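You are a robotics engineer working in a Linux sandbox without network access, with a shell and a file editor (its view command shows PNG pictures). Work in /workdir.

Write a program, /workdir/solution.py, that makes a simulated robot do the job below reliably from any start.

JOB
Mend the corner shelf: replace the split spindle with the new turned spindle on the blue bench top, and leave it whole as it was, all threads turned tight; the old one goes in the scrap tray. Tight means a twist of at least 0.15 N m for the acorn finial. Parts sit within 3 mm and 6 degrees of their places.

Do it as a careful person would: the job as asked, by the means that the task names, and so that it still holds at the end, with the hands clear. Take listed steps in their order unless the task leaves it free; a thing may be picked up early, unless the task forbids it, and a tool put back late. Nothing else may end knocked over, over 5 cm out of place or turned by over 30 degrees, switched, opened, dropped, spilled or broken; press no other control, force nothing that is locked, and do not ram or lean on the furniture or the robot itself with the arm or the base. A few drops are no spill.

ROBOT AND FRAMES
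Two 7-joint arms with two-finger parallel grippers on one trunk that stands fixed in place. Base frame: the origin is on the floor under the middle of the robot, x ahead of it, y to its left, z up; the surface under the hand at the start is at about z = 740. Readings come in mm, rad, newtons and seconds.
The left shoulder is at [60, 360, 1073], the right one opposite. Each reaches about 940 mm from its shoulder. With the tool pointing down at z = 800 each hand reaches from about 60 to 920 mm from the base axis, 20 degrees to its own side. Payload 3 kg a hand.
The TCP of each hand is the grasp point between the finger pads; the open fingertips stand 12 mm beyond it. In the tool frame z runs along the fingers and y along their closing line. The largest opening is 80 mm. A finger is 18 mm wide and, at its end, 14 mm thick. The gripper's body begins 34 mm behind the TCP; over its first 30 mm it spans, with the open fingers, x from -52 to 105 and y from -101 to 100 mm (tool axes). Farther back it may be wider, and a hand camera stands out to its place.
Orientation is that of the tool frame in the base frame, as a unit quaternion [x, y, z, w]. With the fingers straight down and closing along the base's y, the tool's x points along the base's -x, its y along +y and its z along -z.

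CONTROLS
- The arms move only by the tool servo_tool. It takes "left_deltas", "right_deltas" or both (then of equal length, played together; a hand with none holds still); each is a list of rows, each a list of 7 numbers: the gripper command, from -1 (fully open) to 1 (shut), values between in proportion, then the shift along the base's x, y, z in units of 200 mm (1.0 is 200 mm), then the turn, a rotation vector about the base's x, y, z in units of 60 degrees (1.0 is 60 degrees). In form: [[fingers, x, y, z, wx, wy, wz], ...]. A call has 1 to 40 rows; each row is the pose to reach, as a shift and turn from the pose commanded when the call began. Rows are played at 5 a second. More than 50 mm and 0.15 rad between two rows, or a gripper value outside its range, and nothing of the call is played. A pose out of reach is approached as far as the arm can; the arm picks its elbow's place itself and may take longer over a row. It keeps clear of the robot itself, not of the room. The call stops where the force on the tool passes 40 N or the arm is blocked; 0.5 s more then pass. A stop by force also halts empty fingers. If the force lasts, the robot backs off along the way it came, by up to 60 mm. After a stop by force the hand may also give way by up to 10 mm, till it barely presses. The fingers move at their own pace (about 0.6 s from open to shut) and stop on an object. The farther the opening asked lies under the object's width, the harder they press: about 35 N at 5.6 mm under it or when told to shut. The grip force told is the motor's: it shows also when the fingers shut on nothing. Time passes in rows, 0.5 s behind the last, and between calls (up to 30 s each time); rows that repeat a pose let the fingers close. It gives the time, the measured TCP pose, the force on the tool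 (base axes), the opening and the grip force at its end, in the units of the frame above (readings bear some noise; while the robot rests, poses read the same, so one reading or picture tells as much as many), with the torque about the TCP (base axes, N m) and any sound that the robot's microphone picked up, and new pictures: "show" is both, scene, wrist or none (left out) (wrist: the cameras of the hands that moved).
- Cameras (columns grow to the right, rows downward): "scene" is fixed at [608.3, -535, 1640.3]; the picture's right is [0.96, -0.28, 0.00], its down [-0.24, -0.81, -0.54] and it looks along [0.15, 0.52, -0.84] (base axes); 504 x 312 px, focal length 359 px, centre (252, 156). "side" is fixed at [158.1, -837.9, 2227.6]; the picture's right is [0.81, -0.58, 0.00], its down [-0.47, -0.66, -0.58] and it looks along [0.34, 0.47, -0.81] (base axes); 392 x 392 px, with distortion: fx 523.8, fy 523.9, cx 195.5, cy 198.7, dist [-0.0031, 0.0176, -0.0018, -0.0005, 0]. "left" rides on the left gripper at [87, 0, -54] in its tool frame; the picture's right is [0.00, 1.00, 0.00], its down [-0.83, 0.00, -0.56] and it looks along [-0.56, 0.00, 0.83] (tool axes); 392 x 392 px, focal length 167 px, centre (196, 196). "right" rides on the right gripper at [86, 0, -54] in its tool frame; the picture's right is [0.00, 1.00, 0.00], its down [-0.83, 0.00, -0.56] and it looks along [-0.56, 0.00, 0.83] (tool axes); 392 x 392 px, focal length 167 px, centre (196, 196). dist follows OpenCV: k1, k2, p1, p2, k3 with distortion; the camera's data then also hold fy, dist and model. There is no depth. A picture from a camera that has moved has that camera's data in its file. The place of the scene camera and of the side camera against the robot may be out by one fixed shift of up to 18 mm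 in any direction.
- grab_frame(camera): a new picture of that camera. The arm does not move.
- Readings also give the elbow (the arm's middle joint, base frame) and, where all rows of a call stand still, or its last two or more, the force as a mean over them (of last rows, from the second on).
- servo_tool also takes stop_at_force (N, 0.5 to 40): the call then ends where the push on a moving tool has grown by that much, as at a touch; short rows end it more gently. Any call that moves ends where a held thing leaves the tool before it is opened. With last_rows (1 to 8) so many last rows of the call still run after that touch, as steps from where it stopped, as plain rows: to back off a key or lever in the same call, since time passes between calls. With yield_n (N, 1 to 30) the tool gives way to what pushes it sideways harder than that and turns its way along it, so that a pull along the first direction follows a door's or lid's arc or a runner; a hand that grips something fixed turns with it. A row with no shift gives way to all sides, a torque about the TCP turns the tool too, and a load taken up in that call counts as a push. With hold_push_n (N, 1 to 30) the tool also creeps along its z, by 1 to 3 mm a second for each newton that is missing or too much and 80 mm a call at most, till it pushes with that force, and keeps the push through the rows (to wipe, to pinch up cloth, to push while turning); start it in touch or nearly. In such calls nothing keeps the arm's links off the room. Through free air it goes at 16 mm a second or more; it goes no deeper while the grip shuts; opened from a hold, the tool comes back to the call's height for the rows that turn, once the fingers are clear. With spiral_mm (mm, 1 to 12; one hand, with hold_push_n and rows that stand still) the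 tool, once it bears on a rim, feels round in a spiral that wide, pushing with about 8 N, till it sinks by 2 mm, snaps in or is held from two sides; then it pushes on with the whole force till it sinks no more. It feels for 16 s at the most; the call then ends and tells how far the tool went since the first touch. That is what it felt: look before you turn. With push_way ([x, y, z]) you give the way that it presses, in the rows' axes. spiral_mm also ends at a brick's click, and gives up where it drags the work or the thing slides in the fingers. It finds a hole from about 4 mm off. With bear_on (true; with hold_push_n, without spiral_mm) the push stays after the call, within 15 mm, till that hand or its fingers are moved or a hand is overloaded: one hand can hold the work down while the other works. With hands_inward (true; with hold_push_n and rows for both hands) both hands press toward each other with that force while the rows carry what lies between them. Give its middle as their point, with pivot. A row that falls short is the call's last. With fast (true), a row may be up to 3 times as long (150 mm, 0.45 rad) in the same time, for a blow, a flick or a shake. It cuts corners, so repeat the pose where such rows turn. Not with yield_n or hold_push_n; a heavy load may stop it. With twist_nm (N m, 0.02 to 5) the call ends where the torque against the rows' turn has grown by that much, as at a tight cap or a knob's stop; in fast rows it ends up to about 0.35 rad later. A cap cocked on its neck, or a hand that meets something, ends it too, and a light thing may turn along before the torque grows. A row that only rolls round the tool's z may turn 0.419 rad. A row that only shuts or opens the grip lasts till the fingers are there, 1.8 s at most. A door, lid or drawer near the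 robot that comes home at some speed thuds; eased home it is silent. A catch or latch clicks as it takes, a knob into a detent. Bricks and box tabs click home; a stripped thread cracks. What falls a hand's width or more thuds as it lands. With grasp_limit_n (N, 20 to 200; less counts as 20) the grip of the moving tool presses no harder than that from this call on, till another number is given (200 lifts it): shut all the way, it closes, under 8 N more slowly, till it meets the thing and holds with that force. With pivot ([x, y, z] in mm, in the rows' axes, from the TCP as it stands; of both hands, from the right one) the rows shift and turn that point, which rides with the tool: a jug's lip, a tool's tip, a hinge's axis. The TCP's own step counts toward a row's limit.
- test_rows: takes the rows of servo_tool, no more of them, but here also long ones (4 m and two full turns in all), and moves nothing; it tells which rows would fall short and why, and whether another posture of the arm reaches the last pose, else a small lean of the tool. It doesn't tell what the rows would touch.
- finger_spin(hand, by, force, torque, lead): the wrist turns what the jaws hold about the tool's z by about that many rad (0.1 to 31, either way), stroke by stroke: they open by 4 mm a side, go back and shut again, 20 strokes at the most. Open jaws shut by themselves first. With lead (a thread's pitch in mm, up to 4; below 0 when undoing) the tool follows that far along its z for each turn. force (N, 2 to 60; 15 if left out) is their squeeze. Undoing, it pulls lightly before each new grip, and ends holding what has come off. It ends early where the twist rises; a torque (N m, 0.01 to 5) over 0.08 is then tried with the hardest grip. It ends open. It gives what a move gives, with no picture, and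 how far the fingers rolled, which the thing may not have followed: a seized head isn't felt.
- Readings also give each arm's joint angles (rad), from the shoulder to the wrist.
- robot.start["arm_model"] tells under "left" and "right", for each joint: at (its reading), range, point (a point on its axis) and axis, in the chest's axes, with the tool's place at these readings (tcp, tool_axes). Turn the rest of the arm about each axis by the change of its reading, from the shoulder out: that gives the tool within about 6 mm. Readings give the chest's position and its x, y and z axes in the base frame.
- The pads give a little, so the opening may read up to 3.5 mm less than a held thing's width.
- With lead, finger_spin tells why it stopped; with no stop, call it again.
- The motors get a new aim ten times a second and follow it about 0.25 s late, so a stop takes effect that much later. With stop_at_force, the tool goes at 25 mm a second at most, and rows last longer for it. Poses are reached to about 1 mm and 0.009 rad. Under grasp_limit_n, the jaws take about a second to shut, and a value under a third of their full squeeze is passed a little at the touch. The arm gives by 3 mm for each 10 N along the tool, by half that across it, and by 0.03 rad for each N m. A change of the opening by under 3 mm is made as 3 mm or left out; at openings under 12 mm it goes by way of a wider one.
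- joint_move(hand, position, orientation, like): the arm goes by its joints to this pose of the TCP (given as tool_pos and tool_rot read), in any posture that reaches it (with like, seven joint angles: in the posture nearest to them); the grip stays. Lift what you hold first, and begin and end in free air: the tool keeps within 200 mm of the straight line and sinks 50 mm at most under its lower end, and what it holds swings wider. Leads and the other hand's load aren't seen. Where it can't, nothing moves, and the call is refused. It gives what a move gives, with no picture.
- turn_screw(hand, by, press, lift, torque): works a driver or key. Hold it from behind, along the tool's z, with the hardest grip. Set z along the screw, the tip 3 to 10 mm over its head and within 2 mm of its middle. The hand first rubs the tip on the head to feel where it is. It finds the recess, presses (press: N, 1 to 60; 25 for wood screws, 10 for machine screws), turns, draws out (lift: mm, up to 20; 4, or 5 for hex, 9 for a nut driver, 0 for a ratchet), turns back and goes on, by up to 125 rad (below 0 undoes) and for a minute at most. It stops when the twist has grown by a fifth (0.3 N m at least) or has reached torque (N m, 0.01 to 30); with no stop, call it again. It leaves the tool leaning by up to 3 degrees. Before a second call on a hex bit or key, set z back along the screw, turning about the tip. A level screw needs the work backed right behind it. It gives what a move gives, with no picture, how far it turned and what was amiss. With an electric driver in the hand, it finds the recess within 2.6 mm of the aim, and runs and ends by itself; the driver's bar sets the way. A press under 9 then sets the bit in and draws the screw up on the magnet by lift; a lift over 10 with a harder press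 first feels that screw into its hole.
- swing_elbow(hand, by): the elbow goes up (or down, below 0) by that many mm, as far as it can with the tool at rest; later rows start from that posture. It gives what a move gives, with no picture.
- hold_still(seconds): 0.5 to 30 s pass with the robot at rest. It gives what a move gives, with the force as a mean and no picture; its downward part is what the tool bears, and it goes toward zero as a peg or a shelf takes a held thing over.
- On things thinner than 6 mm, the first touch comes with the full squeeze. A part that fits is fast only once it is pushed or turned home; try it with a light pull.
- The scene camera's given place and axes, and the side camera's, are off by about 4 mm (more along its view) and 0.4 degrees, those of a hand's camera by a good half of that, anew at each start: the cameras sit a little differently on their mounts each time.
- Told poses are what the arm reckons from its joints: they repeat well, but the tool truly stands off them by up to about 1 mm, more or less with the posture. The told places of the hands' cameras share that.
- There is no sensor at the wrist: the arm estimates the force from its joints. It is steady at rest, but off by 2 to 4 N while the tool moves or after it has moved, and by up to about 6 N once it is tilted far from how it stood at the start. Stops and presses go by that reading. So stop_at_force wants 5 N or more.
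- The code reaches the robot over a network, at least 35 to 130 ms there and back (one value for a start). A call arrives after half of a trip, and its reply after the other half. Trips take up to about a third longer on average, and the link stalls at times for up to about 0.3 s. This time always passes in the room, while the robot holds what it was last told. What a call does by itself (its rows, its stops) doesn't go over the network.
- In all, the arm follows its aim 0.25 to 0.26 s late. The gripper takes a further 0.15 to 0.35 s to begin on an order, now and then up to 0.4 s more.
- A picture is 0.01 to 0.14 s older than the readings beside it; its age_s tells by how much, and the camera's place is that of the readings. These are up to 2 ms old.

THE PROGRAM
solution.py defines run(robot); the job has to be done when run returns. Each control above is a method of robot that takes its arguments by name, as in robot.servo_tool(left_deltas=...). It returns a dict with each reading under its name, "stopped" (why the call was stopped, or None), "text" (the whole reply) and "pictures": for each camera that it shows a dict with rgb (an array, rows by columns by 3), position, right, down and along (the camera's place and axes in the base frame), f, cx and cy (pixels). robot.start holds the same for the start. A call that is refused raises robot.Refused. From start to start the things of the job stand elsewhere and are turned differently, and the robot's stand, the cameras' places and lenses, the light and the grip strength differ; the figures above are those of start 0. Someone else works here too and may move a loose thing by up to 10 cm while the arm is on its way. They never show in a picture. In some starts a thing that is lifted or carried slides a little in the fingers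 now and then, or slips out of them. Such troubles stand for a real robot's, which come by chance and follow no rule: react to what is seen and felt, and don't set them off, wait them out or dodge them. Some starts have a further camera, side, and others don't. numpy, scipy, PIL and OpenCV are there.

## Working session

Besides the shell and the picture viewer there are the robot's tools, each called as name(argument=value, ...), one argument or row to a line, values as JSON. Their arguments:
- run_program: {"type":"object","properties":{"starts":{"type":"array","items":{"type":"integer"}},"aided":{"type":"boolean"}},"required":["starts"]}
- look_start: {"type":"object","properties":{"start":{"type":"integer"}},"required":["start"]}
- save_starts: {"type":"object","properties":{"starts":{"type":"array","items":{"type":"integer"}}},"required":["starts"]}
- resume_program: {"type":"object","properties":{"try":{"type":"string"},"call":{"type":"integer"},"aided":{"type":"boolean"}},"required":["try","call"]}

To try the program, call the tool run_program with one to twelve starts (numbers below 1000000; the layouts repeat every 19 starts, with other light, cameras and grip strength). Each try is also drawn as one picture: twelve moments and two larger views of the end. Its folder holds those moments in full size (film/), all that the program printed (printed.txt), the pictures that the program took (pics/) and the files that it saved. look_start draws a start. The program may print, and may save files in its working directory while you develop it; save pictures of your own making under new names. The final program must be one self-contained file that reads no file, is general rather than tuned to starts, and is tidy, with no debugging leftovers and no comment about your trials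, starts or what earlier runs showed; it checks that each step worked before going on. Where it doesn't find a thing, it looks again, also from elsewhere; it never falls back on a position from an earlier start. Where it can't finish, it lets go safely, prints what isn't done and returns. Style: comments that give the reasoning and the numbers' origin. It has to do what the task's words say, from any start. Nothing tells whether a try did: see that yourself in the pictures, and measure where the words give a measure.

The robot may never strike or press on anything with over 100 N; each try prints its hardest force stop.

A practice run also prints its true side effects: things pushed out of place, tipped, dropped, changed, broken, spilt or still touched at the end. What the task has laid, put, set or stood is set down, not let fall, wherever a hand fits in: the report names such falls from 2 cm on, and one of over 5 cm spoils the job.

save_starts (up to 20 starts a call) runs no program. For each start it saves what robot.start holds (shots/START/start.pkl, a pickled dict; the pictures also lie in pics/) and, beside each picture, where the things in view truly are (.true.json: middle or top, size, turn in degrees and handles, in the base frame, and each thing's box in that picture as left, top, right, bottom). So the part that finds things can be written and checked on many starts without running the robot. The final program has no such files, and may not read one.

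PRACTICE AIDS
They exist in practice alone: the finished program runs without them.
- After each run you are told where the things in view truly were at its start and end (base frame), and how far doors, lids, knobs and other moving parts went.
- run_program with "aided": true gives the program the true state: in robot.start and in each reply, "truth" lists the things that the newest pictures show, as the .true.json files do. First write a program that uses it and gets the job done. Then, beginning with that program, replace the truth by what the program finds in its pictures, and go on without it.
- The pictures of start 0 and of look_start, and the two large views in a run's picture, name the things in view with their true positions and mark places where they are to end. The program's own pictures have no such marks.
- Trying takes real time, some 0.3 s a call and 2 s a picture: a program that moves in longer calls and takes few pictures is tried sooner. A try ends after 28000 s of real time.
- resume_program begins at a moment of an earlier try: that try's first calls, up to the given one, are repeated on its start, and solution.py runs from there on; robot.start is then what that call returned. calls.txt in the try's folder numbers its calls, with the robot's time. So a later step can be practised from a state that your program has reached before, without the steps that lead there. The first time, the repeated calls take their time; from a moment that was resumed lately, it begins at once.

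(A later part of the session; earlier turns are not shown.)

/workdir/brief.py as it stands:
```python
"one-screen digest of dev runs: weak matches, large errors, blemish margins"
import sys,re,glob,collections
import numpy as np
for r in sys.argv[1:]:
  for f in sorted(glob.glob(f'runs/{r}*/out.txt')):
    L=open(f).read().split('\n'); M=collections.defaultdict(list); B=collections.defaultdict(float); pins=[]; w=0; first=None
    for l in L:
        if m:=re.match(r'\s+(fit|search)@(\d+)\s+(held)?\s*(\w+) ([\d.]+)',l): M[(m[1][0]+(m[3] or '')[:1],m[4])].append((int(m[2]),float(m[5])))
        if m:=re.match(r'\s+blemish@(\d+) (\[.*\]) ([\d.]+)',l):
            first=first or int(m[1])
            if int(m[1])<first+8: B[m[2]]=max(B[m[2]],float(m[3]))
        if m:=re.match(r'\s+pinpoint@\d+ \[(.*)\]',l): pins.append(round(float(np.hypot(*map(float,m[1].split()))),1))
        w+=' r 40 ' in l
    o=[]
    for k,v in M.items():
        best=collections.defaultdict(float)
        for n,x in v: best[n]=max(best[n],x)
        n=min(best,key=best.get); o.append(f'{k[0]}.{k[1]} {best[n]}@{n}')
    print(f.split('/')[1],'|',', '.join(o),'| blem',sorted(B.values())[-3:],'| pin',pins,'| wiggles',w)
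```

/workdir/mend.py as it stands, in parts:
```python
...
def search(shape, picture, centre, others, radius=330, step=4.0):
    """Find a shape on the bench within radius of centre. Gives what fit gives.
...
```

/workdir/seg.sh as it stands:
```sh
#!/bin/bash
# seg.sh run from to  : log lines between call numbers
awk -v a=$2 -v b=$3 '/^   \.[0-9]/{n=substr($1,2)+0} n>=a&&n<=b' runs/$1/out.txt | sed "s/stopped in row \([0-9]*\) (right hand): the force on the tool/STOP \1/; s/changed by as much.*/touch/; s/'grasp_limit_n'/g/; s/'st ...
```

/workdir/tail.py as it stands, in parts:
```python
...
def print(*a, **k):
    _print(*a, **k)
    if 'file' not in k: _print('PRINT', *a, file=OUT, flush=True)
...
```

run_program(
  starts=[326,313,241,304],
  aided=true,
)

```text
start 326: the program ran to its end; ended at 1065 s after 480 calls; force stops 0; side effects: none; picture: runs/049_start326/film.png
truly, at the start (base frame, mm): galleried corner shelf middle [466.0, 11.0, 793.0], turned 163.0 degrees; turned spindle middle [546.0, 92.0, 790.0], turned 163.0 degrees; turned spindle middle [615.0, -260.0, 789.0], turned -90.0 degrees; turned spindle middle [452.0, 122.0, 790.0], turned 163.0 degrees; turned spindle middle [578.0, 31.0, 790.0], turned 163.0 degrees; turned spindle middle [564.0, -16.0, 790.0], turned 163.0 degrees; turned spindle middle [549.0, -63.0, 790.0], turned 163.0 degrees; lower gallery rail middle [497.0, 108.0, 829.0], turned 163.0 degrees; upper gallery rail middle [563.0, -18.0, 829.0], turned -107.0 degrees; acorn finial middle [593.0, 78.0, 857.0], turned 163.0 degrees; acorn finial middle [405.0, 136.0, 857.0], turned 163.0 degrees; acorn finial middle [535.0, -110.0, 857.0], turned 163.0 degrees; split spindle middle [499.0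, 107.0, 790.0], turned 163.0 degrees; scrap tray top [615.0, 330.0, 744.0], turned -90.0 degrees; scrap tray middle [615.0, 330.0, 757.0], turned -90.0 degrees; shelf leaflet middle [896.0, 5.0, 873.0], turned -80.0 degrees
truly, at the end (base frame, mm): galleried corner shelf middle [460.0, 7.0, 793.0], turned 163.0 degrees; turned spindle middle [539.0, 88.0, 790.0], turned 164.0 degrees; turned spindle middle [492.0, 103.0, 790.0], turned -46.0 degrees; turned spindle middle [446.0, 118.0, 790.0], turned 164.0 degrees; turned spindle middle [571.0, 26.0, 790.0], turned 162.0 degrees; turned spindle middle [556.0, -21.0, 790.0], turned 162.0 degrees; turned spindle middle [542.0, -68.0, 790.0], turned 162.0 degrees; lower gallery rail middle [490.0, 103.0, 829.0], turned 163.0 degrees; upper gallery rail middle [556.0, -23.0, 829.0], turned -107.0 degrees; acorn finial middle [586.0, 73.0, 857.0], turned 172.0 degrees; acorn finial middle [398.0, 132.0, 857.0], turned -114.0 degrees; acorn finial middle [527.0, -115.0, 857.0], turned -72.0 degrees; split spindle middle [610.0, 316.0, 752.0], turned -20.0 degrees; scrap tray top [615.0, 329.0, 744.0], turned -90.0 degrees
Trying to fit the new spindle: the new spindle slipped out of the fingers
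Trying to fit the lower rail: the lower rail slipped out of the fingers
The shelf is mended.

start 313: the program ran to its end; ended at 1414 s after 603 calls; force stops 0; side effects: none; picture: runs/049_start313/film.png
truly, at the start (base frame, mm): galleried corner shelf middle [564.0, -148.0, 793.0], turned 112.0 degrees; turned spindle middle [677.0, -157.0, 790.0], turned 112.0 degrees; turned spindle middle [615.0, -360.0, 789.0], turned -90.0 degrees; turned spindle middle [640.0, -66.0, 790.0], turned 112.0 degrees; turned spindle middle [651.0, -221.0, 790.0], turned 112.0 degrees; turned spindle middle [605.0, -240.0, 790.0], turned 112.0 degrees; turned spindle middle [560.0, -259.0, 790.0], turned 112.0 degrees; lower gallery rail middle [658.0, -109.0, 829.0], turned 112.0 degrees; upper gallery rail middle [603.0, -241.0, 829.0], turned -158.0 degrees; acorn finial middle [696.0, -202.0, 857.0], turned 112.0 degrees; acorn finial middle [621.0, -20.0, 857.0], turned 112.0 degrees; acorn finial middle [514.0, -278.0, 857.0], turned 112.0 degrees; split spindle middle [659.0, -111.0, 790.0], turned 112.0 degrees; scrap tray top [615.0, 230.0, 744.0], turned -90.0 degrees; scrap tray middle [615.0, 230.0, 757.0], turned -90.0 degrees
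truly, at the end (base frame, mm): galleried corner shelf middle [515.0, -167.0, 793.0], turned 104.0 degrees; turned spindle middle [626.0, -193.0, 790.0], turned 105.0 degrees; turned spindle middle [614.0, -145.0, 790.0], turned -71.0 degrees; turned spindle middle [602.0, -97.0, 790.0], turned 104.0 degrees; turned spindle middle [590.0, -253.0, 790.0], turned 103.0 degrees; turned spindle middle [542.0, -265.0, 790.0], turned 102.0 degrees; turned spindle middle [572.0, -405.0, 747.0], turned 156.0 degrees; lower gallery rail middle [701.0, -417.0, 749.0], turned 90.0 degrees; upper gallery rail middle [468.0, 50.0, 749.0], turned 180.0 degrees; acorn finial middle [451.0, -24.0, 759.0], turned -10.0 degrees; acorn finial middle [304.0, -76.0, 754.0], turned 153.0 degrees; acorn finial middle [400.0, -101.0, 759.0], turned 159.0 degrees; split spindle middle [608.0, 235.0, 752.0], turned -100.0 degrees; scrap tray top [614.0, 231.0, 744.0], turned -90.0 degrees
Trying to take off the lower rail: there is no free spot for the lower rail
the spindle is missing from the shelf
Trying to fit the spindle: the third finial slipped out of the fingers
Trying to fit the spindle: the fingers met something on their way to the spindle
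Trying to fit the spindle: the fingers met something on their way to the spindle
Trying to fit the spindle: the fingers met something on their way to the spindle
Trying to fit the spindle: the fingers met something on their way to the spindle
Trying to fit the spindle: the fingers met something on their way to the spindle
Not done: fit the spindle; fit the lower rail; fit the upper rail; fit the first finial; fit the corner finial; fit the third finial; leave the shelf where it stood

start 241: the program ran to its end; ended at 1217 s after 560 calls; force stops 0; side effects: none; picture: runs/049_start241/film.png
truly, at the start (base frame, mm): galleried corner shelf middle [510.0, -259.0, 793.0], turned 158.0 degrees; turned spindle middle [596.0, -185.0, 790.0], turned 158.0 degrees; turned spindle middle [615.0, -460.0, 789.0], turned -90.0 degrees; turned spindle middle [505.0, -148.0, 790.0], turned 158.0 degrees; turned spindle middle [623.0, -250.0, 790.0], turned 158.0 degrees; turned spindle middle [604.0, -295.0, 790.0], turned 158.0 degrees; turned spindle middle [586.0, -341.0, 790.0], turned 158.0 degrees; lower gallery rail middle [549.0, -166.0, 829.0], turned 158.0 degrees; upper gallery rail middle [604.0, -297.0, 829.0], turned -112.0 degrees; acorn finial middle [642.0, -204.0, 857.0], turned 158.0 degrees; acorn finial middle [460.0, -129.0, 857.0], turned 158.0 degrees; acorn finial middle [567.0, -386.0, 857.0], turned 158.0 degrees; split spindle middle [551.0, -166.0, 790.0], turned 158.0 degrees; scrap tray top [615.0, 130.0, 744.0], turned -90.0 degrees; scrap tray middle [615.0, 130.0, 757.0], turned -90.0 degrees
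truly, at the end (base frame, mm): galleried corner shelf middle [505.0, -258.0, 793.0], turned 156.0 degrees; turned spindle middle [593.0, -187.0, 790.0], turned 157.0 degrees; turned spindle middle [548.0, -167.0, 790.0], turned -61.0 degrees; turned spindle middle [503.0, -147.0, 790.0], turned 158.0 degrees; turned spindle middle [618.0, -251.0, 790.0], turned 156.0 degrees; turned spindle middle [599.0, -296.0, 790.0], turned 157.0 degrees; turned spindle middle [579.0, -342.0, 790.0], turned 156.0 degrees; lower gallery rail middle [546.0, -166.0, 829.0], turned 157.0 degrees; upper gallery rail middle [598.0, -298.0, 829.0], turned -114.0 degrees; acorn finial middle [638.0, -206.0, 857.0], turned -168.0 degrees; acorn finial middle [458.0, -127.0, 857.0], turned 65.0 degrees; acorn finial middle [559.0, -387.0, 857.0], turned 178.0 degrees; split spindle middle [611.0, 129.0, 752.0], turned 110.0 degrees; scrap tray top [615.0, 130.0, 744.0], turned -90.0 degrees
Trying to take off the third finial: the third finial slipped out of the fingers
Trying to fit the third finial: the third finial slipped out of the fingers
The shelf is mended.

start 304: the program ran to its end; ended at 1203 s after 566 calls; force stops 0; side effects: none; picture: runs/049_start304/film.png
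truly, at the start (base frame, mm): galleried corner shelf middle [727.0, -126.0, 793.0], turned 96.0 degrees; turned spindle middle [833.0, -167.0, 790.0], turned 96.0 degrees; turned spindle middle [715.0, -360.0, 789.0], turned -90.0 degrees; turned spindle middle [823.0, -69.0, 790.0], turned 96.0 degrees; turned spindle middle [790.0, -221.0, 790.0], turned 96.0 degrees; turned spindle middle [741.0, -226.0, 790.0], turned 96.0 degrees; turned spindle middle [692.0, -231.0, 790.0], turned 96.0 degrees; lower gallery rail middle [828.0, -116.0, 829.0], turned 96.0 degrees; upper gallery rail middle [739.0, -226.0, 829.0], turned -174.0 degrees; acorn finial middle [839.0, -216.0, 857.0], turned 96.0 degrees; acorn finial middle [818.0, -20.0, 857.0], turned 96.0 degrees; acorn finial middle [643.0, -237.0, 857.0], turned 96.0 degrees; split spindle middle [828.0, -118.0, 790.0], turned 96.0 degrees; scrap tray top [715.0, 230.0, 744.0], turned -90.0 degrees; scrap tray middle [715.0, 230.0, 757.0], turned -90.0 degrees
truly, at the end (base frame, mm): galleried corner shelf middle [721.0, -127.0, 793.0], turned 93.0 degrees; turned spindle middle [825.0, -173.0, 790.0], turned 94.0 degrees; turned spindle middle [822.0, -124.0, 790.0], turned -110.0 degrees; turned spindle middle [819.0, -75.0, 790.0], turned 94.0 degrees; turned spindle middle [779.0, -225.0, 790.0], turned 93.0 degrees; turned spindle middle [730.0, -228.0, 790.0], turned 93.0 degrees; turned spindle middle [680.0, -231.0, 790.0], turned 93.0 degrees; lower gallery rail middle [822.0, -121.0, 829.0], turned 94.0 degrees; upper gallery rail middle [728.0, -228.0, 829.0], turned -177.0 degrees; acorn finial middle [828.0, -222.0, 857.0], turned -7.0 degrees; acorn finial middle [816.0, -26.0, 857.0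], turned -55.0 degrees; acorn finial middle [631.0, -234.0, 857.0], turned -6.0 degrees; split spindle middle [709.0, 228.0, 752.0], turned -61.0 degrees; scrap tray top [715.0, 231.0, 744.0], turned -90.0 degrees
Trying to take off the third finial: the third finial slipped out of the fingers
Trying to fit the corner finial: the corner finial slipped out of the fingers
The shelf is mended.
```

```bash
cd /workdir && cp mend.py solution.py; R=$(ls runs | tail -1 | cut -c1-3); python brief.py $R; grep -E "fit@[0-9]+  (acorn|rail)" runs/$R*/out.txt | python -c "
import sys,re
seen=set()
for l in sys.stdin:
    m=re.search(r\"'tilt', ([\d.]+), (\d+)\",l)
    if m and 2<float(m[1])<25 and int(m[2])<2:
        k=(l.split('/')[1],l.split()[2],m[1])
        if k not in seen: seen.add(k); print(k)
"; grep -hE "acorn" runs/$R*/out.txt | grep -A7 -E "inhand.*tilt (9|1[0-4])$" | cut -c1-140 | head -50
```

```text
049_start241 | s.shelf 0.98@6, s.tray 0.51@10, s.block 0.96@12, f.shelf 0.74@242, fh.acorn 0.75@481, f.tray 0.53@121, f.acorn 0.83@544, fh.rail 0.66@219, fh.spindle 0.8@249, f.block 0.96@256, f.rail 0.78@551, f.spindle 0.92@551 | blem [0.017, 0.019, 0.158] | pin [0.7, 1.0, 1.2, 2.7, 1.4] | wiggles 1
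049_start304 | s.shelf 0.85@4, s.tray 0.58@10, s.block 0.81@14, f.shelf 0.85@270, fh.acorn 0.69@515, f.tray 0.71@489, f.acorn 0.0@485, fh.rail 0.71@338, fh.spindle 0.6@305, f.block 0.95@289, f.rail 0.82@544, f.spindle 0.95@544 | blem [0.016, 0.029, 0.226] | pin [0.4, 0.3, 0.2, 0.7, 0.7] | wiggles 0
049_start313 | s.shelf 0.87@4, s.tray 0.57@7, s.block 0.92@9, f.shelf 0.1@181, fh.acorn 0.84@448, fh.rail 0.74@258, fh.spindle 0.5@223, f.tray 0.71@200, f.block 0.85@556, f.rail 0.86@421, f.acorn 0.87@382, f.spindle 0.86@594 | blem [0.009, 0.021, 0.2] | pin [0.9, 0.4, 0.7, 0.3, 0.8] | wiggles 2
049_start326 | s.shelf 0.83@6, s.tray 0.0@8, s.block 0.92@14, f.shelf 0.74@414, fh.acorn 0.84@377, fh.rail 0.73@150, fh.spindle 0.58@229, f.tray 0.91@176, f.block 0.87@264, f.rail 0.76@471, f.acorn 0.0@338, f.spindle 0.94@471 | blem [0.007, 0.007, 0.188] | pin [1.3, 0.6, 0.0, 0.4, 0.4, 0.7] | wiggles 1
  inhand@163 acorn finial [-4.1  0.1  2.4] tilt 11
  fit@163 held acorn 0.8 [ 8.91 -0.04 16.73] err (array([ 0.09, -0.53, -0.44]), 'tilt', 12.2, 11) 
  fit@169  acorn 0.92 [ 474.04 -599.67  740.   -124.14] err (array([-0.96,  0.33,  0.  ]), 'tilt', 0.0, 0) 
  fit@171  acorn 0.97 [ 474.14 -599.53  740.   -123.03] err (array([-0.86,  0.47,  0.  ]), 'tilt', 0.0, 0) 
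  inhand@179 acorn finial [-0.1 -0.4 -0.3] tilt 1
  fit@179 held acorn 0.92 [-0.21 -0.34 19.42] err (array([ 0.07,  0.02, -0.72]), 'tilt', 0.1, 1) 
  inhand@186 acorn finial [-0.3  0.3  0.8] tilt 1
  fit@186 held acorn 0.93 [-0.14  0.07 20.02] err (array([-0.21, -0.23, -0.22]), 'tilt', 0.3, 1) 
--
  inhand@503 acorn finial [-4.2 -0.2  2.5] tilt 11
  fit@503 held acorn 0.67 [ 7.9  -0.68 18.31] err (array([ 1.78,  0.43, -1.13]), 'tilt', 11.6, 11) 
  fit@503 held acorn 0.86 [ 8.55  0.15 17.58] err (array([ 0.58,  0.7 , -0.85]), 'tilt', 11.7, 11) 
  fit@503 held acorn 0.77 [ 8.24 -0.08 17.85] err (array([ 1.05,  0.7 , -0.92]), 'tilt', 11.7, 11) 
  fit@503 held acorn 0.74 [ 7.95 -0.3  18.19] err (array([ 1.51,  0.71, -1.05]), 'tilt', 11.6, 11) 
  fit@503 held acorn 0.65 [ 7.64 -0.54 18.6 ] err (array([ 1.97,  0.7 , -1.23]), 'tilt', 11.4, 11) 
  fit@503 held acorn 0.66 [ 7.34 -0.67 18.82] err (array([ 2.39,  0.8 , -1.27]), 'tilt', 11.5, 11) 
  fit@503 held acorn 0.12 [12.59 -0.33 25.13] err (array([ 1.21,  0.51, -9.39]), 'tilt', 11.5, 11) 
--
  inhand@193 acorn finial [-3.4 -0.2  3.3] tilt 11
  fit@193 held acorn 0.97 [ 9.89  0.28 17.37] err (array([-0.33, -0.43, -0.34]), 'tilt', 11.2, 11) 
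  fit@199  acorn 0.94 [ 575.06   75.64  740.   -144.3 ] err (array([ 0.06, -0.36,  0.  ]), 'tilt', 0.0, 0) 
  fit@201  acorn 0.99 [ 575.11   75.7   740.   -146.64] err (array([ 0.11, -0.3 ,  0.  ]), 'tilt', 0.0, 0) 
  inhand@209 acorn finial [ 1.  -0.6  0.2] tilt 0
  fit@209 held acorn 0.98 [ 0.93  0.37 19.26] err (array([-0.84, -0.43, -0.06]), 'tilt', 0.1, 0) 
  inhand@213 acorn finial [ 0.8 -0.7  0.3] tilt 0
  fit@213 held acorn 0.95 [ 1.    0.29 19.03] err (array([-0.74, -0.72,  0.26]), 'tilt', 0.1, 0) 
```

```bash
cd /workdir && grep -n -E "^STEP|^PRINT|hunt" runs/049_start313/out.txt | cut -c1-160; awk '/^STEP 6/{p=1} /^STEP 8/{p=0} p' runs/049_start313/out.txt | cut -c1-175
```

```text
1:STEP 1 call 0 real 0: find the shelf, the new spindle and the tray
14:STEP 2 call 13 real 21: tell which spindle is split
46:STEP 3 call 35 real 49: take off the first finial
79:STEP 4 call 64 real 127: take off the corner finial
113:STEP 5 call 94 real 202: take off the third finial
145:STEP 6 call 122 real 278: take off the upper rail
173:STEP 7 call 146 real 310: take off the lower rail
225:PRINT Trying to take off the lower rail: there is no free spot for the lower rail
264:STEP 8 call 178 real 369: put the split spindle in the tray
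306:STEP 9 call 205 real 398: fit the new spindle
348:STEP 10 call 230 real 429: fit the lower rail
414:STEP 11 call 268 real 479: fit the upper rail
484:STEP 12 call 310 real 545: fit the first finial
527:STEP 13 call 347 real 636: fit the corner finial
568:STEP 14 call 382 real 730: fit the third finial
609:STEP 15 call 417 real 839: look the shelf over
622:PRINT the spindle is missing from the shelf
629:STEP 16 call 427 real 850: fit the spindle
728:PRINT Trying to fit the spindle: the third finial slipped out of the fingers
808:  hunt@548 spindle 0.94 [ 555.99 -439.6   747.69   65.89] err (array([-1.09,  0.34,  1.46]), 'tilt', 88.8, 90) 9s
816:  hunt@556 spindle 0.84 [ 556.26 -439.38  748.11   40.5 ] err (array([-0.47,  0.41,  0.38]), 'tilt', 91.1, 90) 9s
824:PRINT Trying to fit the spindle: the fingers met something on their way to the spindle
832:PRINT Trying to fit the spindle: the fingers met something on their way to the spindle
841:PRINT Trying to fit the spindle: the fingers met something on their way to the spindle
849:PRINT Trying to fit the spindle: the fingers met something on their way to the spindle
858:PRINT Trying to fit the spindle: the fingers met something on their way to the spindle
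859:STEP 17 call 599 real 1262: put down what the hand holds
860:STEP 18 call 599 real 1262: clear the hand away
865:PRINT Not done: fit the spindle; fit the lower rail; fit the upper rail; fit the first finial; fit the corner finial; fit the third finial; leave the shelf 
STEP 6 call 122 real 278: take off the upper rail
   .123 333s r 6 [449.6, -0.2, 869.6] q3 1.161 q7 -2.314 F [0.1, 1.0, -1.2] w 46.2 0.0  
   .124 336s r 9 [590.2, -237.9, 883.5] q3 1.157 q7 -2.74 F [1.0, 0.0, 0.8] w 46.2 0.1  
  fit@125  shelf 0.98 [ 673.64 -202.79  740.    111.51] err [-0.27  0.23 -0.39] 
   .126 337s r 1 [590.1, -237.5, 883.6] q3 1.157 q7 -2.738 F [1.2, -0.1, 1.2] w 46.2 0.1 {'grasp_limit_n': 200} 
   .127 338s r 2 [587.3, -236.3, 884.4] q3 1.162 q7 -2.721 F [0.3, 0.0, 1.0] w 46.2 0.2  
   .128 340s r 10 [587.3, -236.2, 835.4] q3 1.038 q7 -2.656 F [-1.1, 0.7, 1.2] w 46.2 0.1 {'stop_at_force': 6} 
   .129 341s r 2 [587.4, -236.7, 836.4] q3 1.042 q7 -2.656 F [0.4, 1.2, -0.5] w 46.2 0.0  
   .130 342s r 2 [587.4, -236.9, 835.2] q3 1.044 q7 -2.669 F [0.6, 0.6, -0.7] w 46.2 0.1  
   .131 343s r 2 [588.3, -236.9, 836.4] q3 1.04 q7 -2.66 F [0.1, 0.8, -1.1] w 46.2 0.1  
   .132 344s r 1 [588.2, -237.0, 836.3] q3 1.04 q7 -2.66 F [0.3, 0.0, -0.8] w 23.8 42.6 {'grasp_limit_n': 200} 
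   .133 346s r 4 [587.9, -236.8, 848.4] q3 1.07 q7 -2.676 F [-0.3, 1.2, -2.3] w 23.8 42.7  
  inhand@134 upper gallery rail [-7.3 -0.5  7.4] tilt 0
  fit@134  shelf 1.0 [ 673.85 -202.99  740.2   111.51] err [ 0.08  0.02 -0.3 ] 
  fit@134 held rail 0.83 [-6.47 -0.51 16.64] err (array([-1.07, -0.46, -0.28]), 'tilt', 0.3, 0) 
   .135 348s r 4 [588.0, -237.0, 868.4] q3 1.124 q7 -2.705 F [0.6, 1.3, -0.6] w 23.8 43.4  
   .136 349s r 2 [588.1, -236.9, 874.1] q3 1.138 q7 -2.712 F [0.7, 0.9, -1.5] w 23.8 43.2  
   .137 350s r 4 [673.5, -202.6, 874.5] q3 1.011 q7 -2.751 F [-0.6, -0.3, -0.8] w 23.8 42.4  
   .138 352s r 7 [592.1, 3.7, 874.3] q3 1.009 q7 -2.409 F [-0.8, -0.7, -1.0] w 23.8 43.0  
   .139 354s r 6 [425.3, 74.9, 873.6] q3 1.134 q7 -2.199 F [0.4, 1.1, -1.9] w 23.8 43.1  
  inhand@140 upper gallery rail [-8.3 -0.2  7.6] tilt 1
   .141 356s r 5 [424.8, 74.6, 874.0] q3 1.065 q7 -1.73 F [1.8, -0.4, -1.3] w 23.8 43.1  
   .142 358s r 3 [475.1, 75.3, 874.0] q3 1.012 q7 -1.808 F [0.8, -0.6, -0.5] w 23.8 43.2  
  inhand@143 upper gallery rail [-8.1 -0.7  6.9] tilt 0
  fit@143 held rail 0.99 [-6.42 -0.47 16.43] err (array([-0.19, -0.24, -0.46]), 'tilt', 0.2, 0) 
   .144 360s r 7 [475.7, 75.0, 768.2] q3 0.827 q7 -1.721 F [-0.2, -0.4, 0.1] w 23.8 42.8  
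   .145 362s r 7 [475.3, 74.9, 756.6] q3 0.806 q7 -1.712 F [0.6, -0.1, 1.2] w 23.8 42.7 {'stop_at_force': 6} 
   .146 363s r 1 [475.3, 74.9, 755.5] q3 0.803 q7 -1.703 F [0.5, 0.4, -1.3] w 45.9 0.1 {'grasp_limit_n': 200} 
STEP 7 call 146 real 310: take off the lower rail
   .147 365s r 6 [475.4, 74.3, 869.1] q3 1.014 q7 -1.791 F [-0.2, -0.1, -0.8] w 45.9 0.0  
   .148 368s r 10 [639.8, -116.2, 883.1] q3 0.806 q7 -1.168 F [0.4, 1.3, -1.7] w 45.9 0.0  
  fit@149  shelf 0.97 [ 674.03 -202.31  740.    111.84] err [0.05 0.21 0.03] 
   .150 369s r 1 [639.7, -116.0, 883.1] q3 0.806 q7 -1.168 F [0.4, 1.3, -1.6] w 45.9 0.1 {'grasp_limit_n': 200} 
   .151 371s r 10 [639.9, -116.2, 836.1] q3 0.737 q7 -1.134 F [0.4, 0.3, 0.6] w 45.9 0.0 {'stop_at_force': 6} 
   .152 372s r 2 [638.7, -116.3, 836.3] q3 0.733 q7 -1.126 F [0.3, 0.4, 0.4] w 45.9 0.1  
   .153 373s r 2 [639.7, -116.5, 836.5] q3 0.737 q7 -1.134 F [-1.2, 0.2, 0.6] w 45.9 0.0  
   .154 374s r 2 [639.3, -116.4, 836.2] q3 0.735 q7 -1.133 F [0.1, -0.4, -0.2] w 45.9 0.1  
   .155 376s r 1 [640.1, -116.3, 835.5] q3 0.735 q7 -1.133 F [0.5, 1.5, 0.2] w 23.8 42.6 {'grasp_limit_n': 200} 
   .156 378s r 4 [639.9, -116.1, 847.6] q3 0.75 q7 -1.141 F [0.7, 0.1, -0.8] w 23.8 42.5  
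  inhand@157 lower gallery rail [-7.7  0.   5.6] tilt 0
  fit@157  shelf 0.99 [ 672.12 -203.4   738.4   111.71] err [-1.78 -0.69 -0.1 ] 
  fit@157 held rail 0.78 [-6.26  0.31 15.23] err (array([-0.48,  0.5 , -0.64]), 'tilt', 0.3, 0) 
  fit@157 held rail 0.43 [-10.94   0.3   14.88] err (array([-2.2 ,  4.81, -0.27]), 'tilt', 0.1, 0) 
  fit@157 held rail 0.42 [-10.95   0.29  14.98] err (array([-2.2 ,  4.83, -0.36]), 'tilt', 0.1, 0) 
  fit@157 held rail 0.42 [-10.93   0.29  15.11] err (array([-2.2 ,  4.82, -0.5 ]), 'tilt', 0.1, 0) 
  fit@157 held rail 0.49 [-9.22  0.29 15.16] err (array([-1.57,  3.25, -0.55]), 'tilt', 0.2, 0) 
  fit@157 held rail 0.5 [-9.08  0.3  15.16] err (array([-1.53,  3.12, -0.56]), 'tilt', 0.2, 0) 
  fit@157 held rail 0.48 [-9.51  0.3  15.17] err (array([-1.67,  3.51, -0.57]), 'tilt', 0.2, 0) 
  fit@157 held rail 0.42 [-10.93   0.29  15.16] err (array([-2.2 ,  4.82, -0.56]), 'tilt', 0.2, 0) 
  fit@157 held rail 0.42 [-10.94   0.29  15.16] err (array([-2.2 ,  4.83, -0.55]), 'tilt', 0.2, 0) 
  fit@157 held rail 0.53 [-8.02  0.29 15.2 ] err (array([-1.11,  2.13, -0.6 ]), 'tilt', 0.2, 0) 
  fit@157 held rail 0.76 [-6.3   0.31 14.93] err (array([-0.48,  0.51, -0.32]), 'tilt', 0.1, 0) 
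  fit@157 held rail 0.76 [-6.29  0.3  15.01] err (array([-0.48,  0.51, -0.4 ]), 'tilt', 0.1, 0) 
  fit@157 held rail 0.78 [-6.28  0.3  15.1 ] err (array([-0.47,  0.51, -0.5 ]), 'tilt', 0.2, 0) 
  fit@157 held rail 0.78 [-6.27  0.3  15.17] err (array([-0.48,  0.51, -0.57]), 'tilt', 0.2, 0) 
  fit@157 held rail 0.77 [-6.26  0.31 15.2 ] err (array([-0.48,  0.51, -0.61]), 'tilt', 0.3, 0) 
  fit@157 held rail 0.78 [-6.27  0.31 15.19] err (array([-0.48,  0.51, -0.59]), 'tilt', 0.3, 0) 
  fit@157 held rail 0.78 [-6.27  0.31 15.17] err (array([-0.48,  0.51, -0.57]), 'tilt', 0.2, 0) 
  fit@157 held rail 0.78 [-6.27  0.31 15.14] err (array([-0.48,  0.51, -0.54]), 'tilt', 0.2, 0) 
  fit@157 held rail 0.78 [-6.27  0.31 15.13] err (array([-0.48,  0.51, -0.53]), 'tilt', 0.2, 0) 
  fit@157 held rail 0.44 [-1.61  0.32 14.91] err (array([ 1.26, -3.85, -0.31]), 'tilt', 0.1, 0) 
  fit@157 held rail 0.53 [-3.98  0.31 14.95] err (array([ 0.38, -1.64, -0.35]), 'tilt', 0.1, 0) 
  fit@157 held rail 0.55 [-3.92  0.3  15.05] err (array([ 0.4 , -1.68, -0.45]), 'tilt', 0.2, 0) 
  fit@157 held rail 0.46 [-2.62  0.31 15.17] err (array([ 0.88, -2.89, -0.57]), 'tilt', 0.2, 0) 
  fit@157 held rail 0.43 [-1.47  0.31 15.14] err (array([ 1.31, -3.95, -0.54]), 'tilt', 0.2, 0) 
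  fit@157 held rail 0.53 [ 0.2   0.32 15.13] err (array([ 1.92, -5.5 , -0.53]), 'tilt', 0.2, 0) 
  fit@157 held rail 0.53 [ 0.22  0.31 15.19] err (array([ 1.94, -5.52, -0.6 ]), 'tilt', 0.2, 0) 
  fit@157 held rail 0.53 [-3.98  0.31 15.08] err (array([ 0.38, -1.63, -0.48]), 'tilt', 0.2, 0) 
  fit@157 held rail 0.55 [-3.9   0.3  15.07] err (array([ 0.41, -1.7 , -0.47]), 'tilt', 0.2, 0) 
   .158 382s r 4 [639.6, -116.0, 867.5] q3 0.777 q7 -1.159 F [-0.7, -0.7, -1.7] w 23.8 42.8  
   .159 383s r 2 [639.6, -116.2, 872.8] q3 0.784 q7 -1.164 F [-0.3, -0.6, -1.6] w 23.8 42.7  
   .160 384s r 4 [674.3, -202.6, 872.8] q3 0.778 q7 -1.312 F [0.7, 0.6, -1.0] w 23.5 42.6  
   .161 387s r 10 [475.0, -425.0, 872.4] q3 1.264 q7 -2.157 F [-0.6, 1.2, -0.6] w 23.5 42.6  
  inhand@162 lower gallery rail [-7.9 -0.1 21.5] tilt 11
   .163 389s r 3 [524.8, -475.0, 872.2] q3 0.984 q7 -2.019 F [-0.1, -0.4, -2.1] w 23.5 43.3  
  inhand@164 lower gallery rail [-7.4 -1.  21.2] tilt 11
   .165 391s r 3 [450.2, -449.6, 872.3] q3 1.307 q7 -2.452 F [0.8, 0.9, -1.4] w 23.5 43.2  
  inhand@166 lower gallery rail [-7.2 -0.7 21.3] tilt 11
   .167 393s r 2 [450.4, -425.4, 872.7] q3 1.283 q7 -2.47 F [0.6, -0.1, -0.3] w 23.5 42.6  
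  inhand@168 lower gallery rail [-7.1 -0.1 20.7] tilt 11
PRINT Trying to take off the lower rail: there is no free spot for the lower rail
   .169 396s r 9 [539.1, -359.8, 1139.2] q3 0.976 q7 -2.421 F [0.6, -0.7, -0.5] w 23.5 43.3  
   .170 400s r 17 [540.4, -360.3, 1140.1] q3 1.127 q7 -0.606 F [1.8, -1.0, -0.6] w 23.5 43.1  
   .171 403s r 0 [539.9, -359.9, 1140.1] q3 -0.227 q7 0.052 F [0.6, 0.4, -0.3] w 23.5 43.3 {'position': [540, np.float64(-360.0), 1140], 'orientation': [0, 1, 0, 0], 'like': [
   .172 405s r 0 [369.5, -359.8, 1200.2] q3 0.0 q7 0.0 F [0.5, -0.2, -2.2] w 23.5 43.1 {'position': [370, np.float64(-360.0), 1200], 'orientation': [0, 1, 0, 0], 'like': [0, -
   .173 407s r 5 [369.9, -360.0, 1199.9] q3 0.096 q7 0.442 F [1.4, 0.0, -0.7] w 23.5 43.2  
   .174 409s r 10 [449.9, -450.0, 872.5] q3 0.012 q7 0.309 F [-0.3, -0.3, 0.6] w 23.5 42.5  
  inhand@175 lower gallery rail [-7.  -0.4 22.6] tilt 12
  fit@175 held rail 0.51 [-6.15  0.21 15.33] err (array([ 1.48, -0.16, 16.16]), 'tilt', 2.1, 12) 
  fit@175 held rail 0.78 [-2.98 -0.48 30.1 ] err (array([-0.33,  0.04,  0.89]), 'tilt', 10.9, 12) 
  fit@175 held rail 0.88 [-3.05 -0.32 29.74] err (array([-0.22,  0.17,  1.26]), 'tilt', 10.7, 12) 
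  fit@175 held rail 0.91 [-3.06 -0.51 29.66] err (array([-0.31, -0.01,  1.35]), 'tilt', 10.7, 12) 
  fit@175 held rail 0.85 [-2.94 -0.44 30.06] err (array([-0.35,  0.1 ,  0.93]), 'tilt', 10.9, 12) 
  fit@175 held rail 0.81 [-2.97 -0.45 30.09] err (array([-0.33,  0.08,  0.9 ]), 'tilt', 10.9, 12) 
  fit@175 held rail 0.74 [-3.18 -0.43 30.15] err (array([-0.14, -0.02,  0.84]), 'tilt', 11.0, 12) 
  fit@175 held rail 0.71 [-3.38 -0.39 30.28] err (array([ 0.06, -0.08,  0.71]), 'tilt', 11.0, 12) 
  fit@175 held rail 0.59 [-8.4  -0.47 31.47] err (array([ 4.39, -2.69, -0.43]), 'tilt', 11.1, 12) 
  fit@175 held rail 0.58 [-8.39 -0.48 31.49] err (array([ 4.38, -2.69, -0.45]), 'tilt', 11.1, 12) 
  fit@175 held rail 0.9 [-3.06 -0.42 29.7 ] err (array([-0.27,  0.08,  1.31]), 'tilt', 10.7, 12) 
  fit@175 held rail 0.84 [-2.94 -0.41 30.07] err (array([-0.34,  0.12,  0.92]), 'tilt', 10.9, 12) 
  fit@175 held rail 0.9 [-3.04 -0.34 29.77] err (array([-0.24,  0.15,  1.23]), 'tilt', 10.7, 12) 
  fit@175 held rail 0.91 [-2.98 -0.5  29.91] err (array([-0.35,  0.03,  1.09]), 'tilt', 10.8, 12) 
  fit@175 held rail 0.85 [-2.92 -0.44 30.1 ] err (array([-0.36,  0.11,  0.89]), 'tilt', 11.0, 12) 
  fit@175 held rail 0.86 [-2.94 -0.47 30.05] err (array([-0.36,  0.07,  0.94]), 'tilt', 10.9, 12) 
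  fit@175 held rail 0.9 [-3.04 -0.45 29.74] err (array([-0.3 ,  0.06,  1.27]), 'tilt', 10.7, 12) 
  fit@175 held rail 0.85 [-2.94 -0.45 30.06] err (array([-0.36,  0.09,  0.93]), 'tilt', 10.9, 12) 
  fit@175 held rail 0.84 [-2.93 -0.44 30.08] err (array([-0.35,  0.1 ,  0.91]), 'tilt', 11.0, 12) 
  fit@175 held rail 0.58 [-0.82 -0.34 29.39] err (array([-2.16,  1.27,  1.59]), 'tilt', 10.8, 12) 
  fit@175 held rail 0.62 [ 0.18 -0.39 30.37] err (array([-2.93,  1.66,  0.54]), 'tilt', 11.6, 12) 
  fit@175 held rail 0.65 [-1.55 -0.52 29.62] err (array([-1.61,  0.74,  1.36]), 'tilt', 10.8, 12) 
  fit@175 held rail 0.69 [-1.68 -0.58 29.26] err (array([-1.57,  0.64,  1.74]), 'tilt', 10.6, 12) 
  fit@175 held rail 0.64 [-1.56 -0.49 29.63] err (array([-1.58,  0.76,  1.35]), 'tilt', 10.8, 12) 
  fit@175 held rail 0.68 [-1.69 -0.56 29.25] err (array([-1.55,  0.65,  1.75]), 'tilt', 10.5, 12) 
  fit@175 held rail 0.86 [-2.93 -0.47 30.06] err (array([-0.37,  0.07,  0.93]), 'tilt', 11.0, 12) 
  fit@175 held rail 0.86 [-2.94 -0.42 30.05] err (array([-0.34,  0.12,  0.94]), 'tilt', 10.9, 12) 
  fit@175 held rail 0.89 [-3.09 -0.51 29.6 ] err (array([-0.3 , -0.01,  1.41]), 'tilt', 10.6, 12) 
   .176 414s r 6 [450.0, -449.6, 780.6] q3 -0.319 q7 0.63 F [-0.4, 1.4, -1.0] w 23.5 43.1  
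   .177 416s r 7 [449.9, -450.0, 769.3] q3 -0.318 q7 0.63 F [0.4, 0.3, 0.4] w 23.5 42.6 {'stop_at_force': 6} stopped in row 7 (right hand): the force on the tool changed by as
   .178 418s r 1 [449.8, -450.0, 769.3] q3 -0.318 q7 0.63 F [0.0, 0.5, 0.4] w 45.2 0.0 {'grasp_limit_n': 200} 
```

View /workdir/runs/049_start313/film.png

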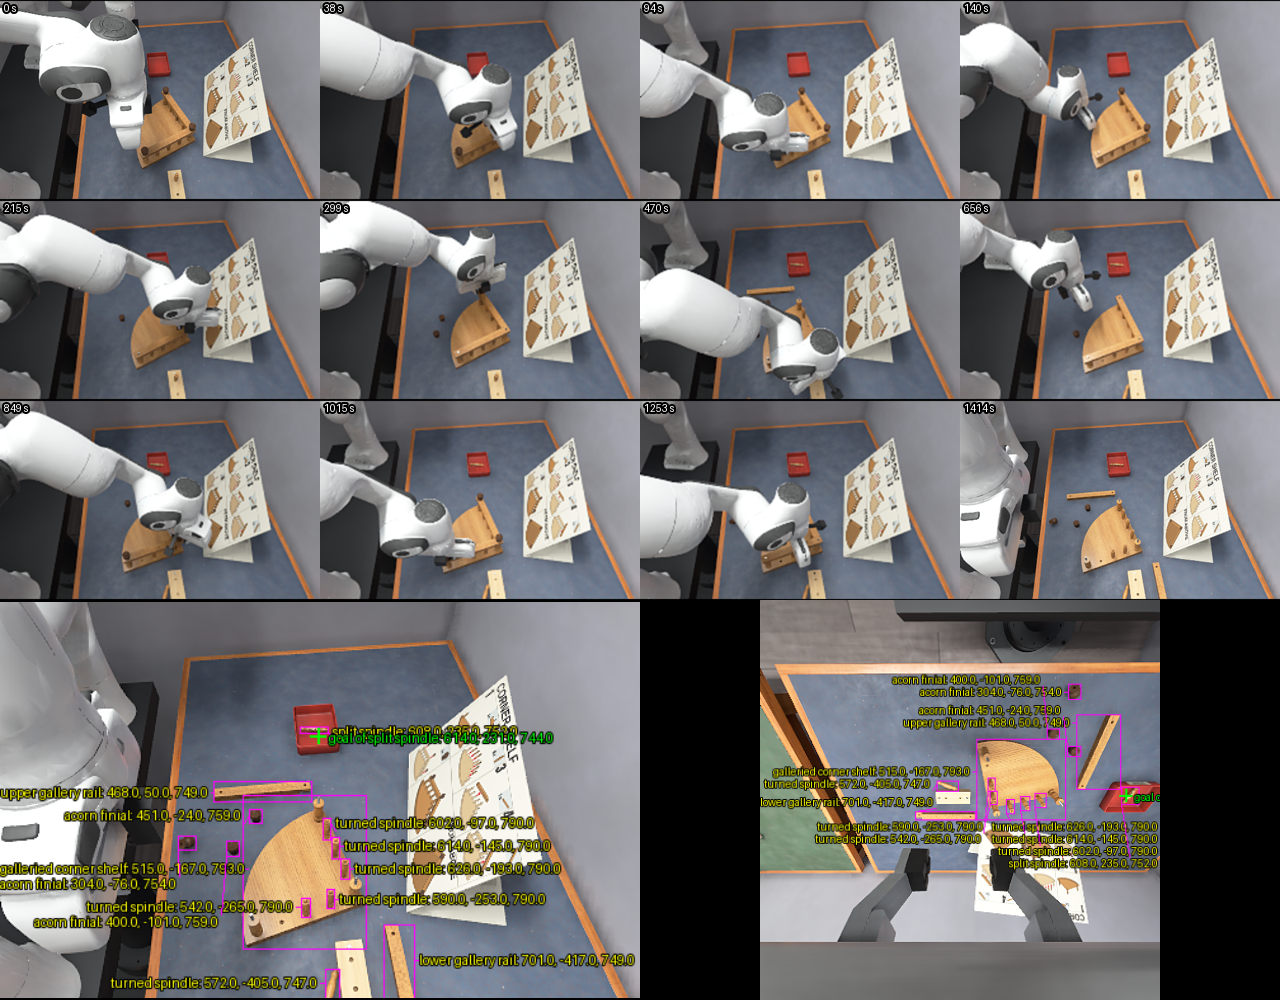

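```bash
cd /workdir && sed -n '800,858p' runs/049_start313/out.txt | cut -c1-165; cat sg.sh; echo; echo "in-hand slides of rails:"; grep -E "inhand.*rail" runs/0[2-4]*/out.txt | python -c "
import sys,re,collections
C=collections.Counter()
for l in sys.stdin:
    m=re.search(r'\[(.*)\] tilt (\d+)',l); v=[float(x) for x in m[1].split()]
    if abs(v[0])<25 and int(m[2])<30 and (v[2]>9.5 or int(m[2])>2): C[(l.split('/')[1],round(v[2]/2)*2,int(m[2]))]+=1
print(list(C))
"
```

```text
   .547 1310s r 15 [520.5, -271.6, 889.4] q3 1.007 q7 -2.951 F [2.8, -0.8, -0.4] w 79.6 0.0  
   .549 1313s r 13 [501.3, -300.9, 890.6] q3 0.833 q7 -1.578 F [1.6, 0.3, -0.2] w 79.6 0.1  
   .551 1316s r 13 [472.1, -280.9, 890.1] q3 0.82 q7 -0.049 F [0.8, -1.1, -1.8] w 79.6 0.1  
   .553 1320s r 13 [491.5, -251.6, 889.9] q3 0.939 q7 1.674 F [1.6, -0.6, -0.5] w 79.6 0.0  
  fit@548  shelf 0.93 [ 637.18 -240.82  740.    104.04] err [-0.62 -0.07  0.01] 
  fit@548  block 0.88 [ 614.31 -360.01  740.    -90.  ] err (array([42.31, 44.99, 42.  ]), 'tilt', 0.0, 90) 
  fit@548  rail 0.96 [ 700.52 -419.55  740.     90.13] err (array([-0.48, -0.55,  0.  ]), 'tilt', 0.0, 0) 
  fit@548  acorn 1.0 [ 400.23 -101.02  740.    103.76] err (array([ 0.23, -0.02,  0.  ]), 'tilt', 0.0, 0) 
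  hunt@548 spindle 0.94 [ 555.99 -439.6   747.69   65.89] err (array([-1.09,  0.34,  1.46]), 'tilt', 88.8, 90) 9s
   .555 1331s r 6 [572.7, -379.6, 889.9] q3 0.723 q7 1.827 F [2.3, -1.0, 0.1] w 79.6 0.1  
   .557 1334s r 13 [546.1, -402.4, 890.2] q3 1.026 q7 0.283 F [1.9, 0.3, -0.4] w 79.6 0.0  
   .559 1338s r 13 [568.8, -429.3, 889.7] q3 1.194 q7 -1.098 F [0.5, 1.0, -0.3] w 79.6 0.1  
   .561 1341s r 13 [595.9, -407.0, 890.1] q3 1.306 q7 -2.477 F [0.5, 0.2, 0.0] w 79.6 0.0  
  fit@556  shelf 0.87 [ 637.32 -240.92  740.    104.07] err [-0.51 -0.22  0.05] 
  fit@556  block 0.85 [ 614.7  -360.22  740.    -89.99] err (array([42.7 , 44.78, 42.  ]), 'tilt', 0.0, 90) 
  fit@556  rail 0.99 [ 700.38 -419.77  740.     89.82] err (array([-0.61, -0.77,  0.  ]), 'tilt', 0.0, 0) 
  hunt@556 spindle 0.84 [ 556.26 -439.38  748.11   40.5 ] err (array([-0.47,  0.41,  0.38]), 'tilt', 91.1, 90) 9s
   .563 1355s r 13 [577.4, -392.8, 868.8] q3 1.126 q7 -1.005 F [3.6, 0.3, 1.3] w 79.6 0.1  
  fit@564  spindle 0.88 [ 556.24 -439.01  748.11   39.88] err (array([-0.11,  0.62,  0.38]), 'tilt', 91.1, 90) 
   .565 1358s r 4 [576.9, -391.9, 801.7] q3 0.915 q7 -0.906 F [2.7, 0.3, 0.7] w 79.6 0.0  
  fit@566  spindle 0.89 [ 556.43 -439.59  748.11   40.76] err (array([-0.46,  0.27,  0.38]), 'tilt', 91.1, 90) 
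   .567 1360s r 1 [577.0, -392.0, 801.8] q3 0.915 q7 -0.906 F [2.8, 0.2, 0.8] w 36.7 0.0 {'grasp_limit_n': 200} 
   .568 1362s r 10 [577.3, -392.4, 771.9] q3 0.846 q7 -0.859 F [1.3, 0.1, 0.5] w 36.7 0.1 {'stop_at_force': 6} stopped in row 8 (right hand): the force on the tool c
   .569 1363s r 4 [577.4, -392.4, 771.9] q3 0.845 q7 -0.859 F [1.1, -0.7, 0.7] w 36.7 0.1 {'stop_at_force': 6} stopped in row 2 (right hand): the force on the tool c
PRINT Trying to fit the spindle: the fingers met something on their way to the spindle
   .570 1365s r 5 [577.0, -391.5, 868.8] q3 1.119 q7 -1.004 F [2.1, -0.5, -0.7] w 36.7 0.0  
  fit@571  spindle 0.89 [ 556.39 -439.16  748.11   40.11] err (array([-0.1 ,  0.52,  0.38]), 'tilt', 91.1, 90) 
   .572 1367s r 4 [577.3, -391.9, 801.9] q3 0.909 q7 -0.906 F [1.5, 0.3, 0.1] w 36.7 0.0  
  fit@573  spindle 0.9 [ 556.17 -439.51  748.11   40.28] err (array([-0.43,  0.22,  0.38]), 'tilt', 91.1, 90) 
   .574 1369s r 1 [577.2, -392.1, 802.0] q3 0.909 q7 -0.906 F [1.5, 0.1, 0.2] w 36.7 0.0 {'grasp_limit_n': 200} 
   .575 1371s r 10 [577.6, -391.6, 771.7] q3 0.826 q7 -0.864 F [2.7, 0.2, 0.1] w 36.7 0.0 {'stop_at_force': 6} stopped in row 8 (right hand): the force on the tool c
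   .576 1372s r 4 [577.7, -392.5, 771.8] q3 0.824 q7 -0.866 F [1.8, 0.1, -0.1] w 36.7 0.0 {'stop_at_force': 6} stopped in row 2 (right hand): the force on the tool c
PRINT Trying to fit the spindle: the fingers met something on their way to the spindle
   .577 1374s r 5 [577.3, -392.4, 868.9] q3 1.101 q7 -1.019 F [1.1, 0.5, 0.1] w 36.7 0.0  
   .578 1376s r 4 [577.4, -392.4, 868.4] q3 0.927 q7 -0.747 F [2.9, -0.3, 0.4] w 36.7 0.1  
  fit@579  spindle 0.87 [ 556.22 -439.48  748.11   39.92] err (array([-0.16,  0.15,  0.38]), 'tilt', 91.1, 90) 
   .580 1378s r 4 [576.9, -392.7, 803.8] q3 0.808 q7 -0.623 F [2.2, 1.5, 1.1] w 36.7 0.1  
  fit@581  spindle 0.89 [ 556.56 -439.27  748.11   40.39] err (array([-0.1 ,  0.49,  0.38]), 'tilt', 91.1, 90) 
   .582 1379s r 1 [576.9, -392.7, 804.1] q3 0.808 q7 -0.625 F [2.0, 1.6, 1.2] w 36.7 0.1 {'grasp_limit_n': 200} 
   .583 1381s r 10 [577.4, -392.2, 774.6] q3 0.747 q7 -0.578 F [1.7, -1.2, 1.3] w 36.7 0.0 {'stop_at_force': 6} stopped in row 8 (right hand): the force on the tool 
   .584 1382s r 4 [577.4, -392.2, 774.6] q3 0.745 q7 -0.579 F [1.6, -0.8, 0.6] w 36.7 0.0 {'stop_at_force': 6} stopped in row 2 (right hand): the force on the tool c
PRINT Trying to fit the spindle: the fingers met something on their way to the spindle
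   .585 1384s r 5 [577.2, -392.3, 867.8] q3 0.922 q7 -0.749 F [2.3, 0.7, 1.5] w 36.7 0.0  
  fit@586  spindle 0.88 [ 556.16 -439.6   748.11   39.63] err (array([-0.04, -0.04,  0.38]), 'tilt', 91.1, 90) 
   .587 1387s r 4 [577.7, -393.2, 804.9] q3 0.785 q7 -0.628 F [1.9, 0.4, 0.6] w 36.7 0.0  
  fit@588  spindle 0.87 [ 556.31 -439.24  748.11   40.11] err (array([-0.18,  0.44,  0.38]), 'tilt', 91.1, 90) 
   .589 1388s r 1 [577.6, -393.2, 805.0] q3 0.785 q7 -0.628 F [1.8, 0.5, 0.6] w 36.7 0.0 {'grasp_limit_n': 200} 
   .590 1390s r 10 [577.0, -393.1, 774.6] q3 0.744 q7 -0.574 F [1.3, 0.2, 0.4] w 36.7 0.0 {'stop_at_force': 6} stopped in row 8 (right hand): the force on the tool c
   .591 1391s r 4 [577.1, -393.2, 774.6] q3 0.742 q7 -0.574 F [0.8, 0.2, 0.7] w 36.7 0.0 {'stop_at_force': 6} stopped in row 2 (right hand): the force on the tool ch
PRINT Trying to fit the spindle: the fingers met something on their way to the spindle
   .592 1393s r 5 [577.3, -392.8, 868.2] q3 0.915 q7 -0.74 F [2.5, -0.2, 0.7] w 36.7 0.1  
   .593 1395s r 8 [577.1, -392.7, 867.9] q3 1.203 q7 -1.323 F [2.6, 0.1, -0.9] w 36.7 0.0  
  fit@594  spindle 0.86 [ 556.18 -439.34  748.11   40.62] err (array([-0.63,  0.48,  0.38]), 'tilt', 91.1, 90) 
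   .595 1397s r 4 [576.5, -391.7, 804.8] q3 1.025 q7 -1.321 F [3.1, -0.6, -0.3] w 36.7 0.1  
  fit@596  spindle 0.89 [ 556.14 -440.07  748.11   40.94] err (array([-0.86, -0.16,  0.38]), 'tilt', 91.1, 90) 
   .597 1398s r 1 [576.5, -391.7, 804.8] q3 1.025 q7 -1.319 F [3.2, -0.4, -0.4] w 36.7 0.1 {'grasp_limit_n': 200} 
   .598 1401s r 10 [577.5, -392.4, 774.0] q3 0.942 q7 -1.318 F [1.1, -1.6, 0.1] w 36.7 0.1 {'stop_at_force': 6} stopped in row 8 (right hand): the force on the tool 
   .599 1402s r 4 [577.6, -392.3, 774.0] q3 0.941 q7 -1.319 F [1.8, -0.3, 0.0] w 36.7 0.1 {'stop_at_force': 6} stopped in row 2 (right hand): the force on the tool c
PRINT Trying to fit the spindle: the fingers met something on their way to the spindle
#!/bin/bash
./seg.sh $1 $2 $3 ${4:-150} | awk '/fit@.*held/{k=$1; if(k==last) next; last=k} {print}' | sed 's/ q3 [-0-9.]* q7 [-0-9.]*//'

in-hand slides of rails:
[('024_start51', 34, 0), ('025_start51', 10, 1), ('025_start51', 18, 0), ('026_start0', 6, 10), ('027_start10', 8, 6), ('027_start10', 8, 5), ('027_start10', 8, 4), ('027_start10', 12, 1), ('027_start10', 12, 0), ('027_start10', 14, 0), ('027_start10', 14, 1), ('028_start10', 6, 3), ('028_start10', 8, 7), ('030_start10', 10, 0), ('030_start10', 6, 3), ('030_start10', 8, 3), ('049_start313', 22, 11), ('049_start313', 20, 11), ('049_start313', 22, 12)]
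```

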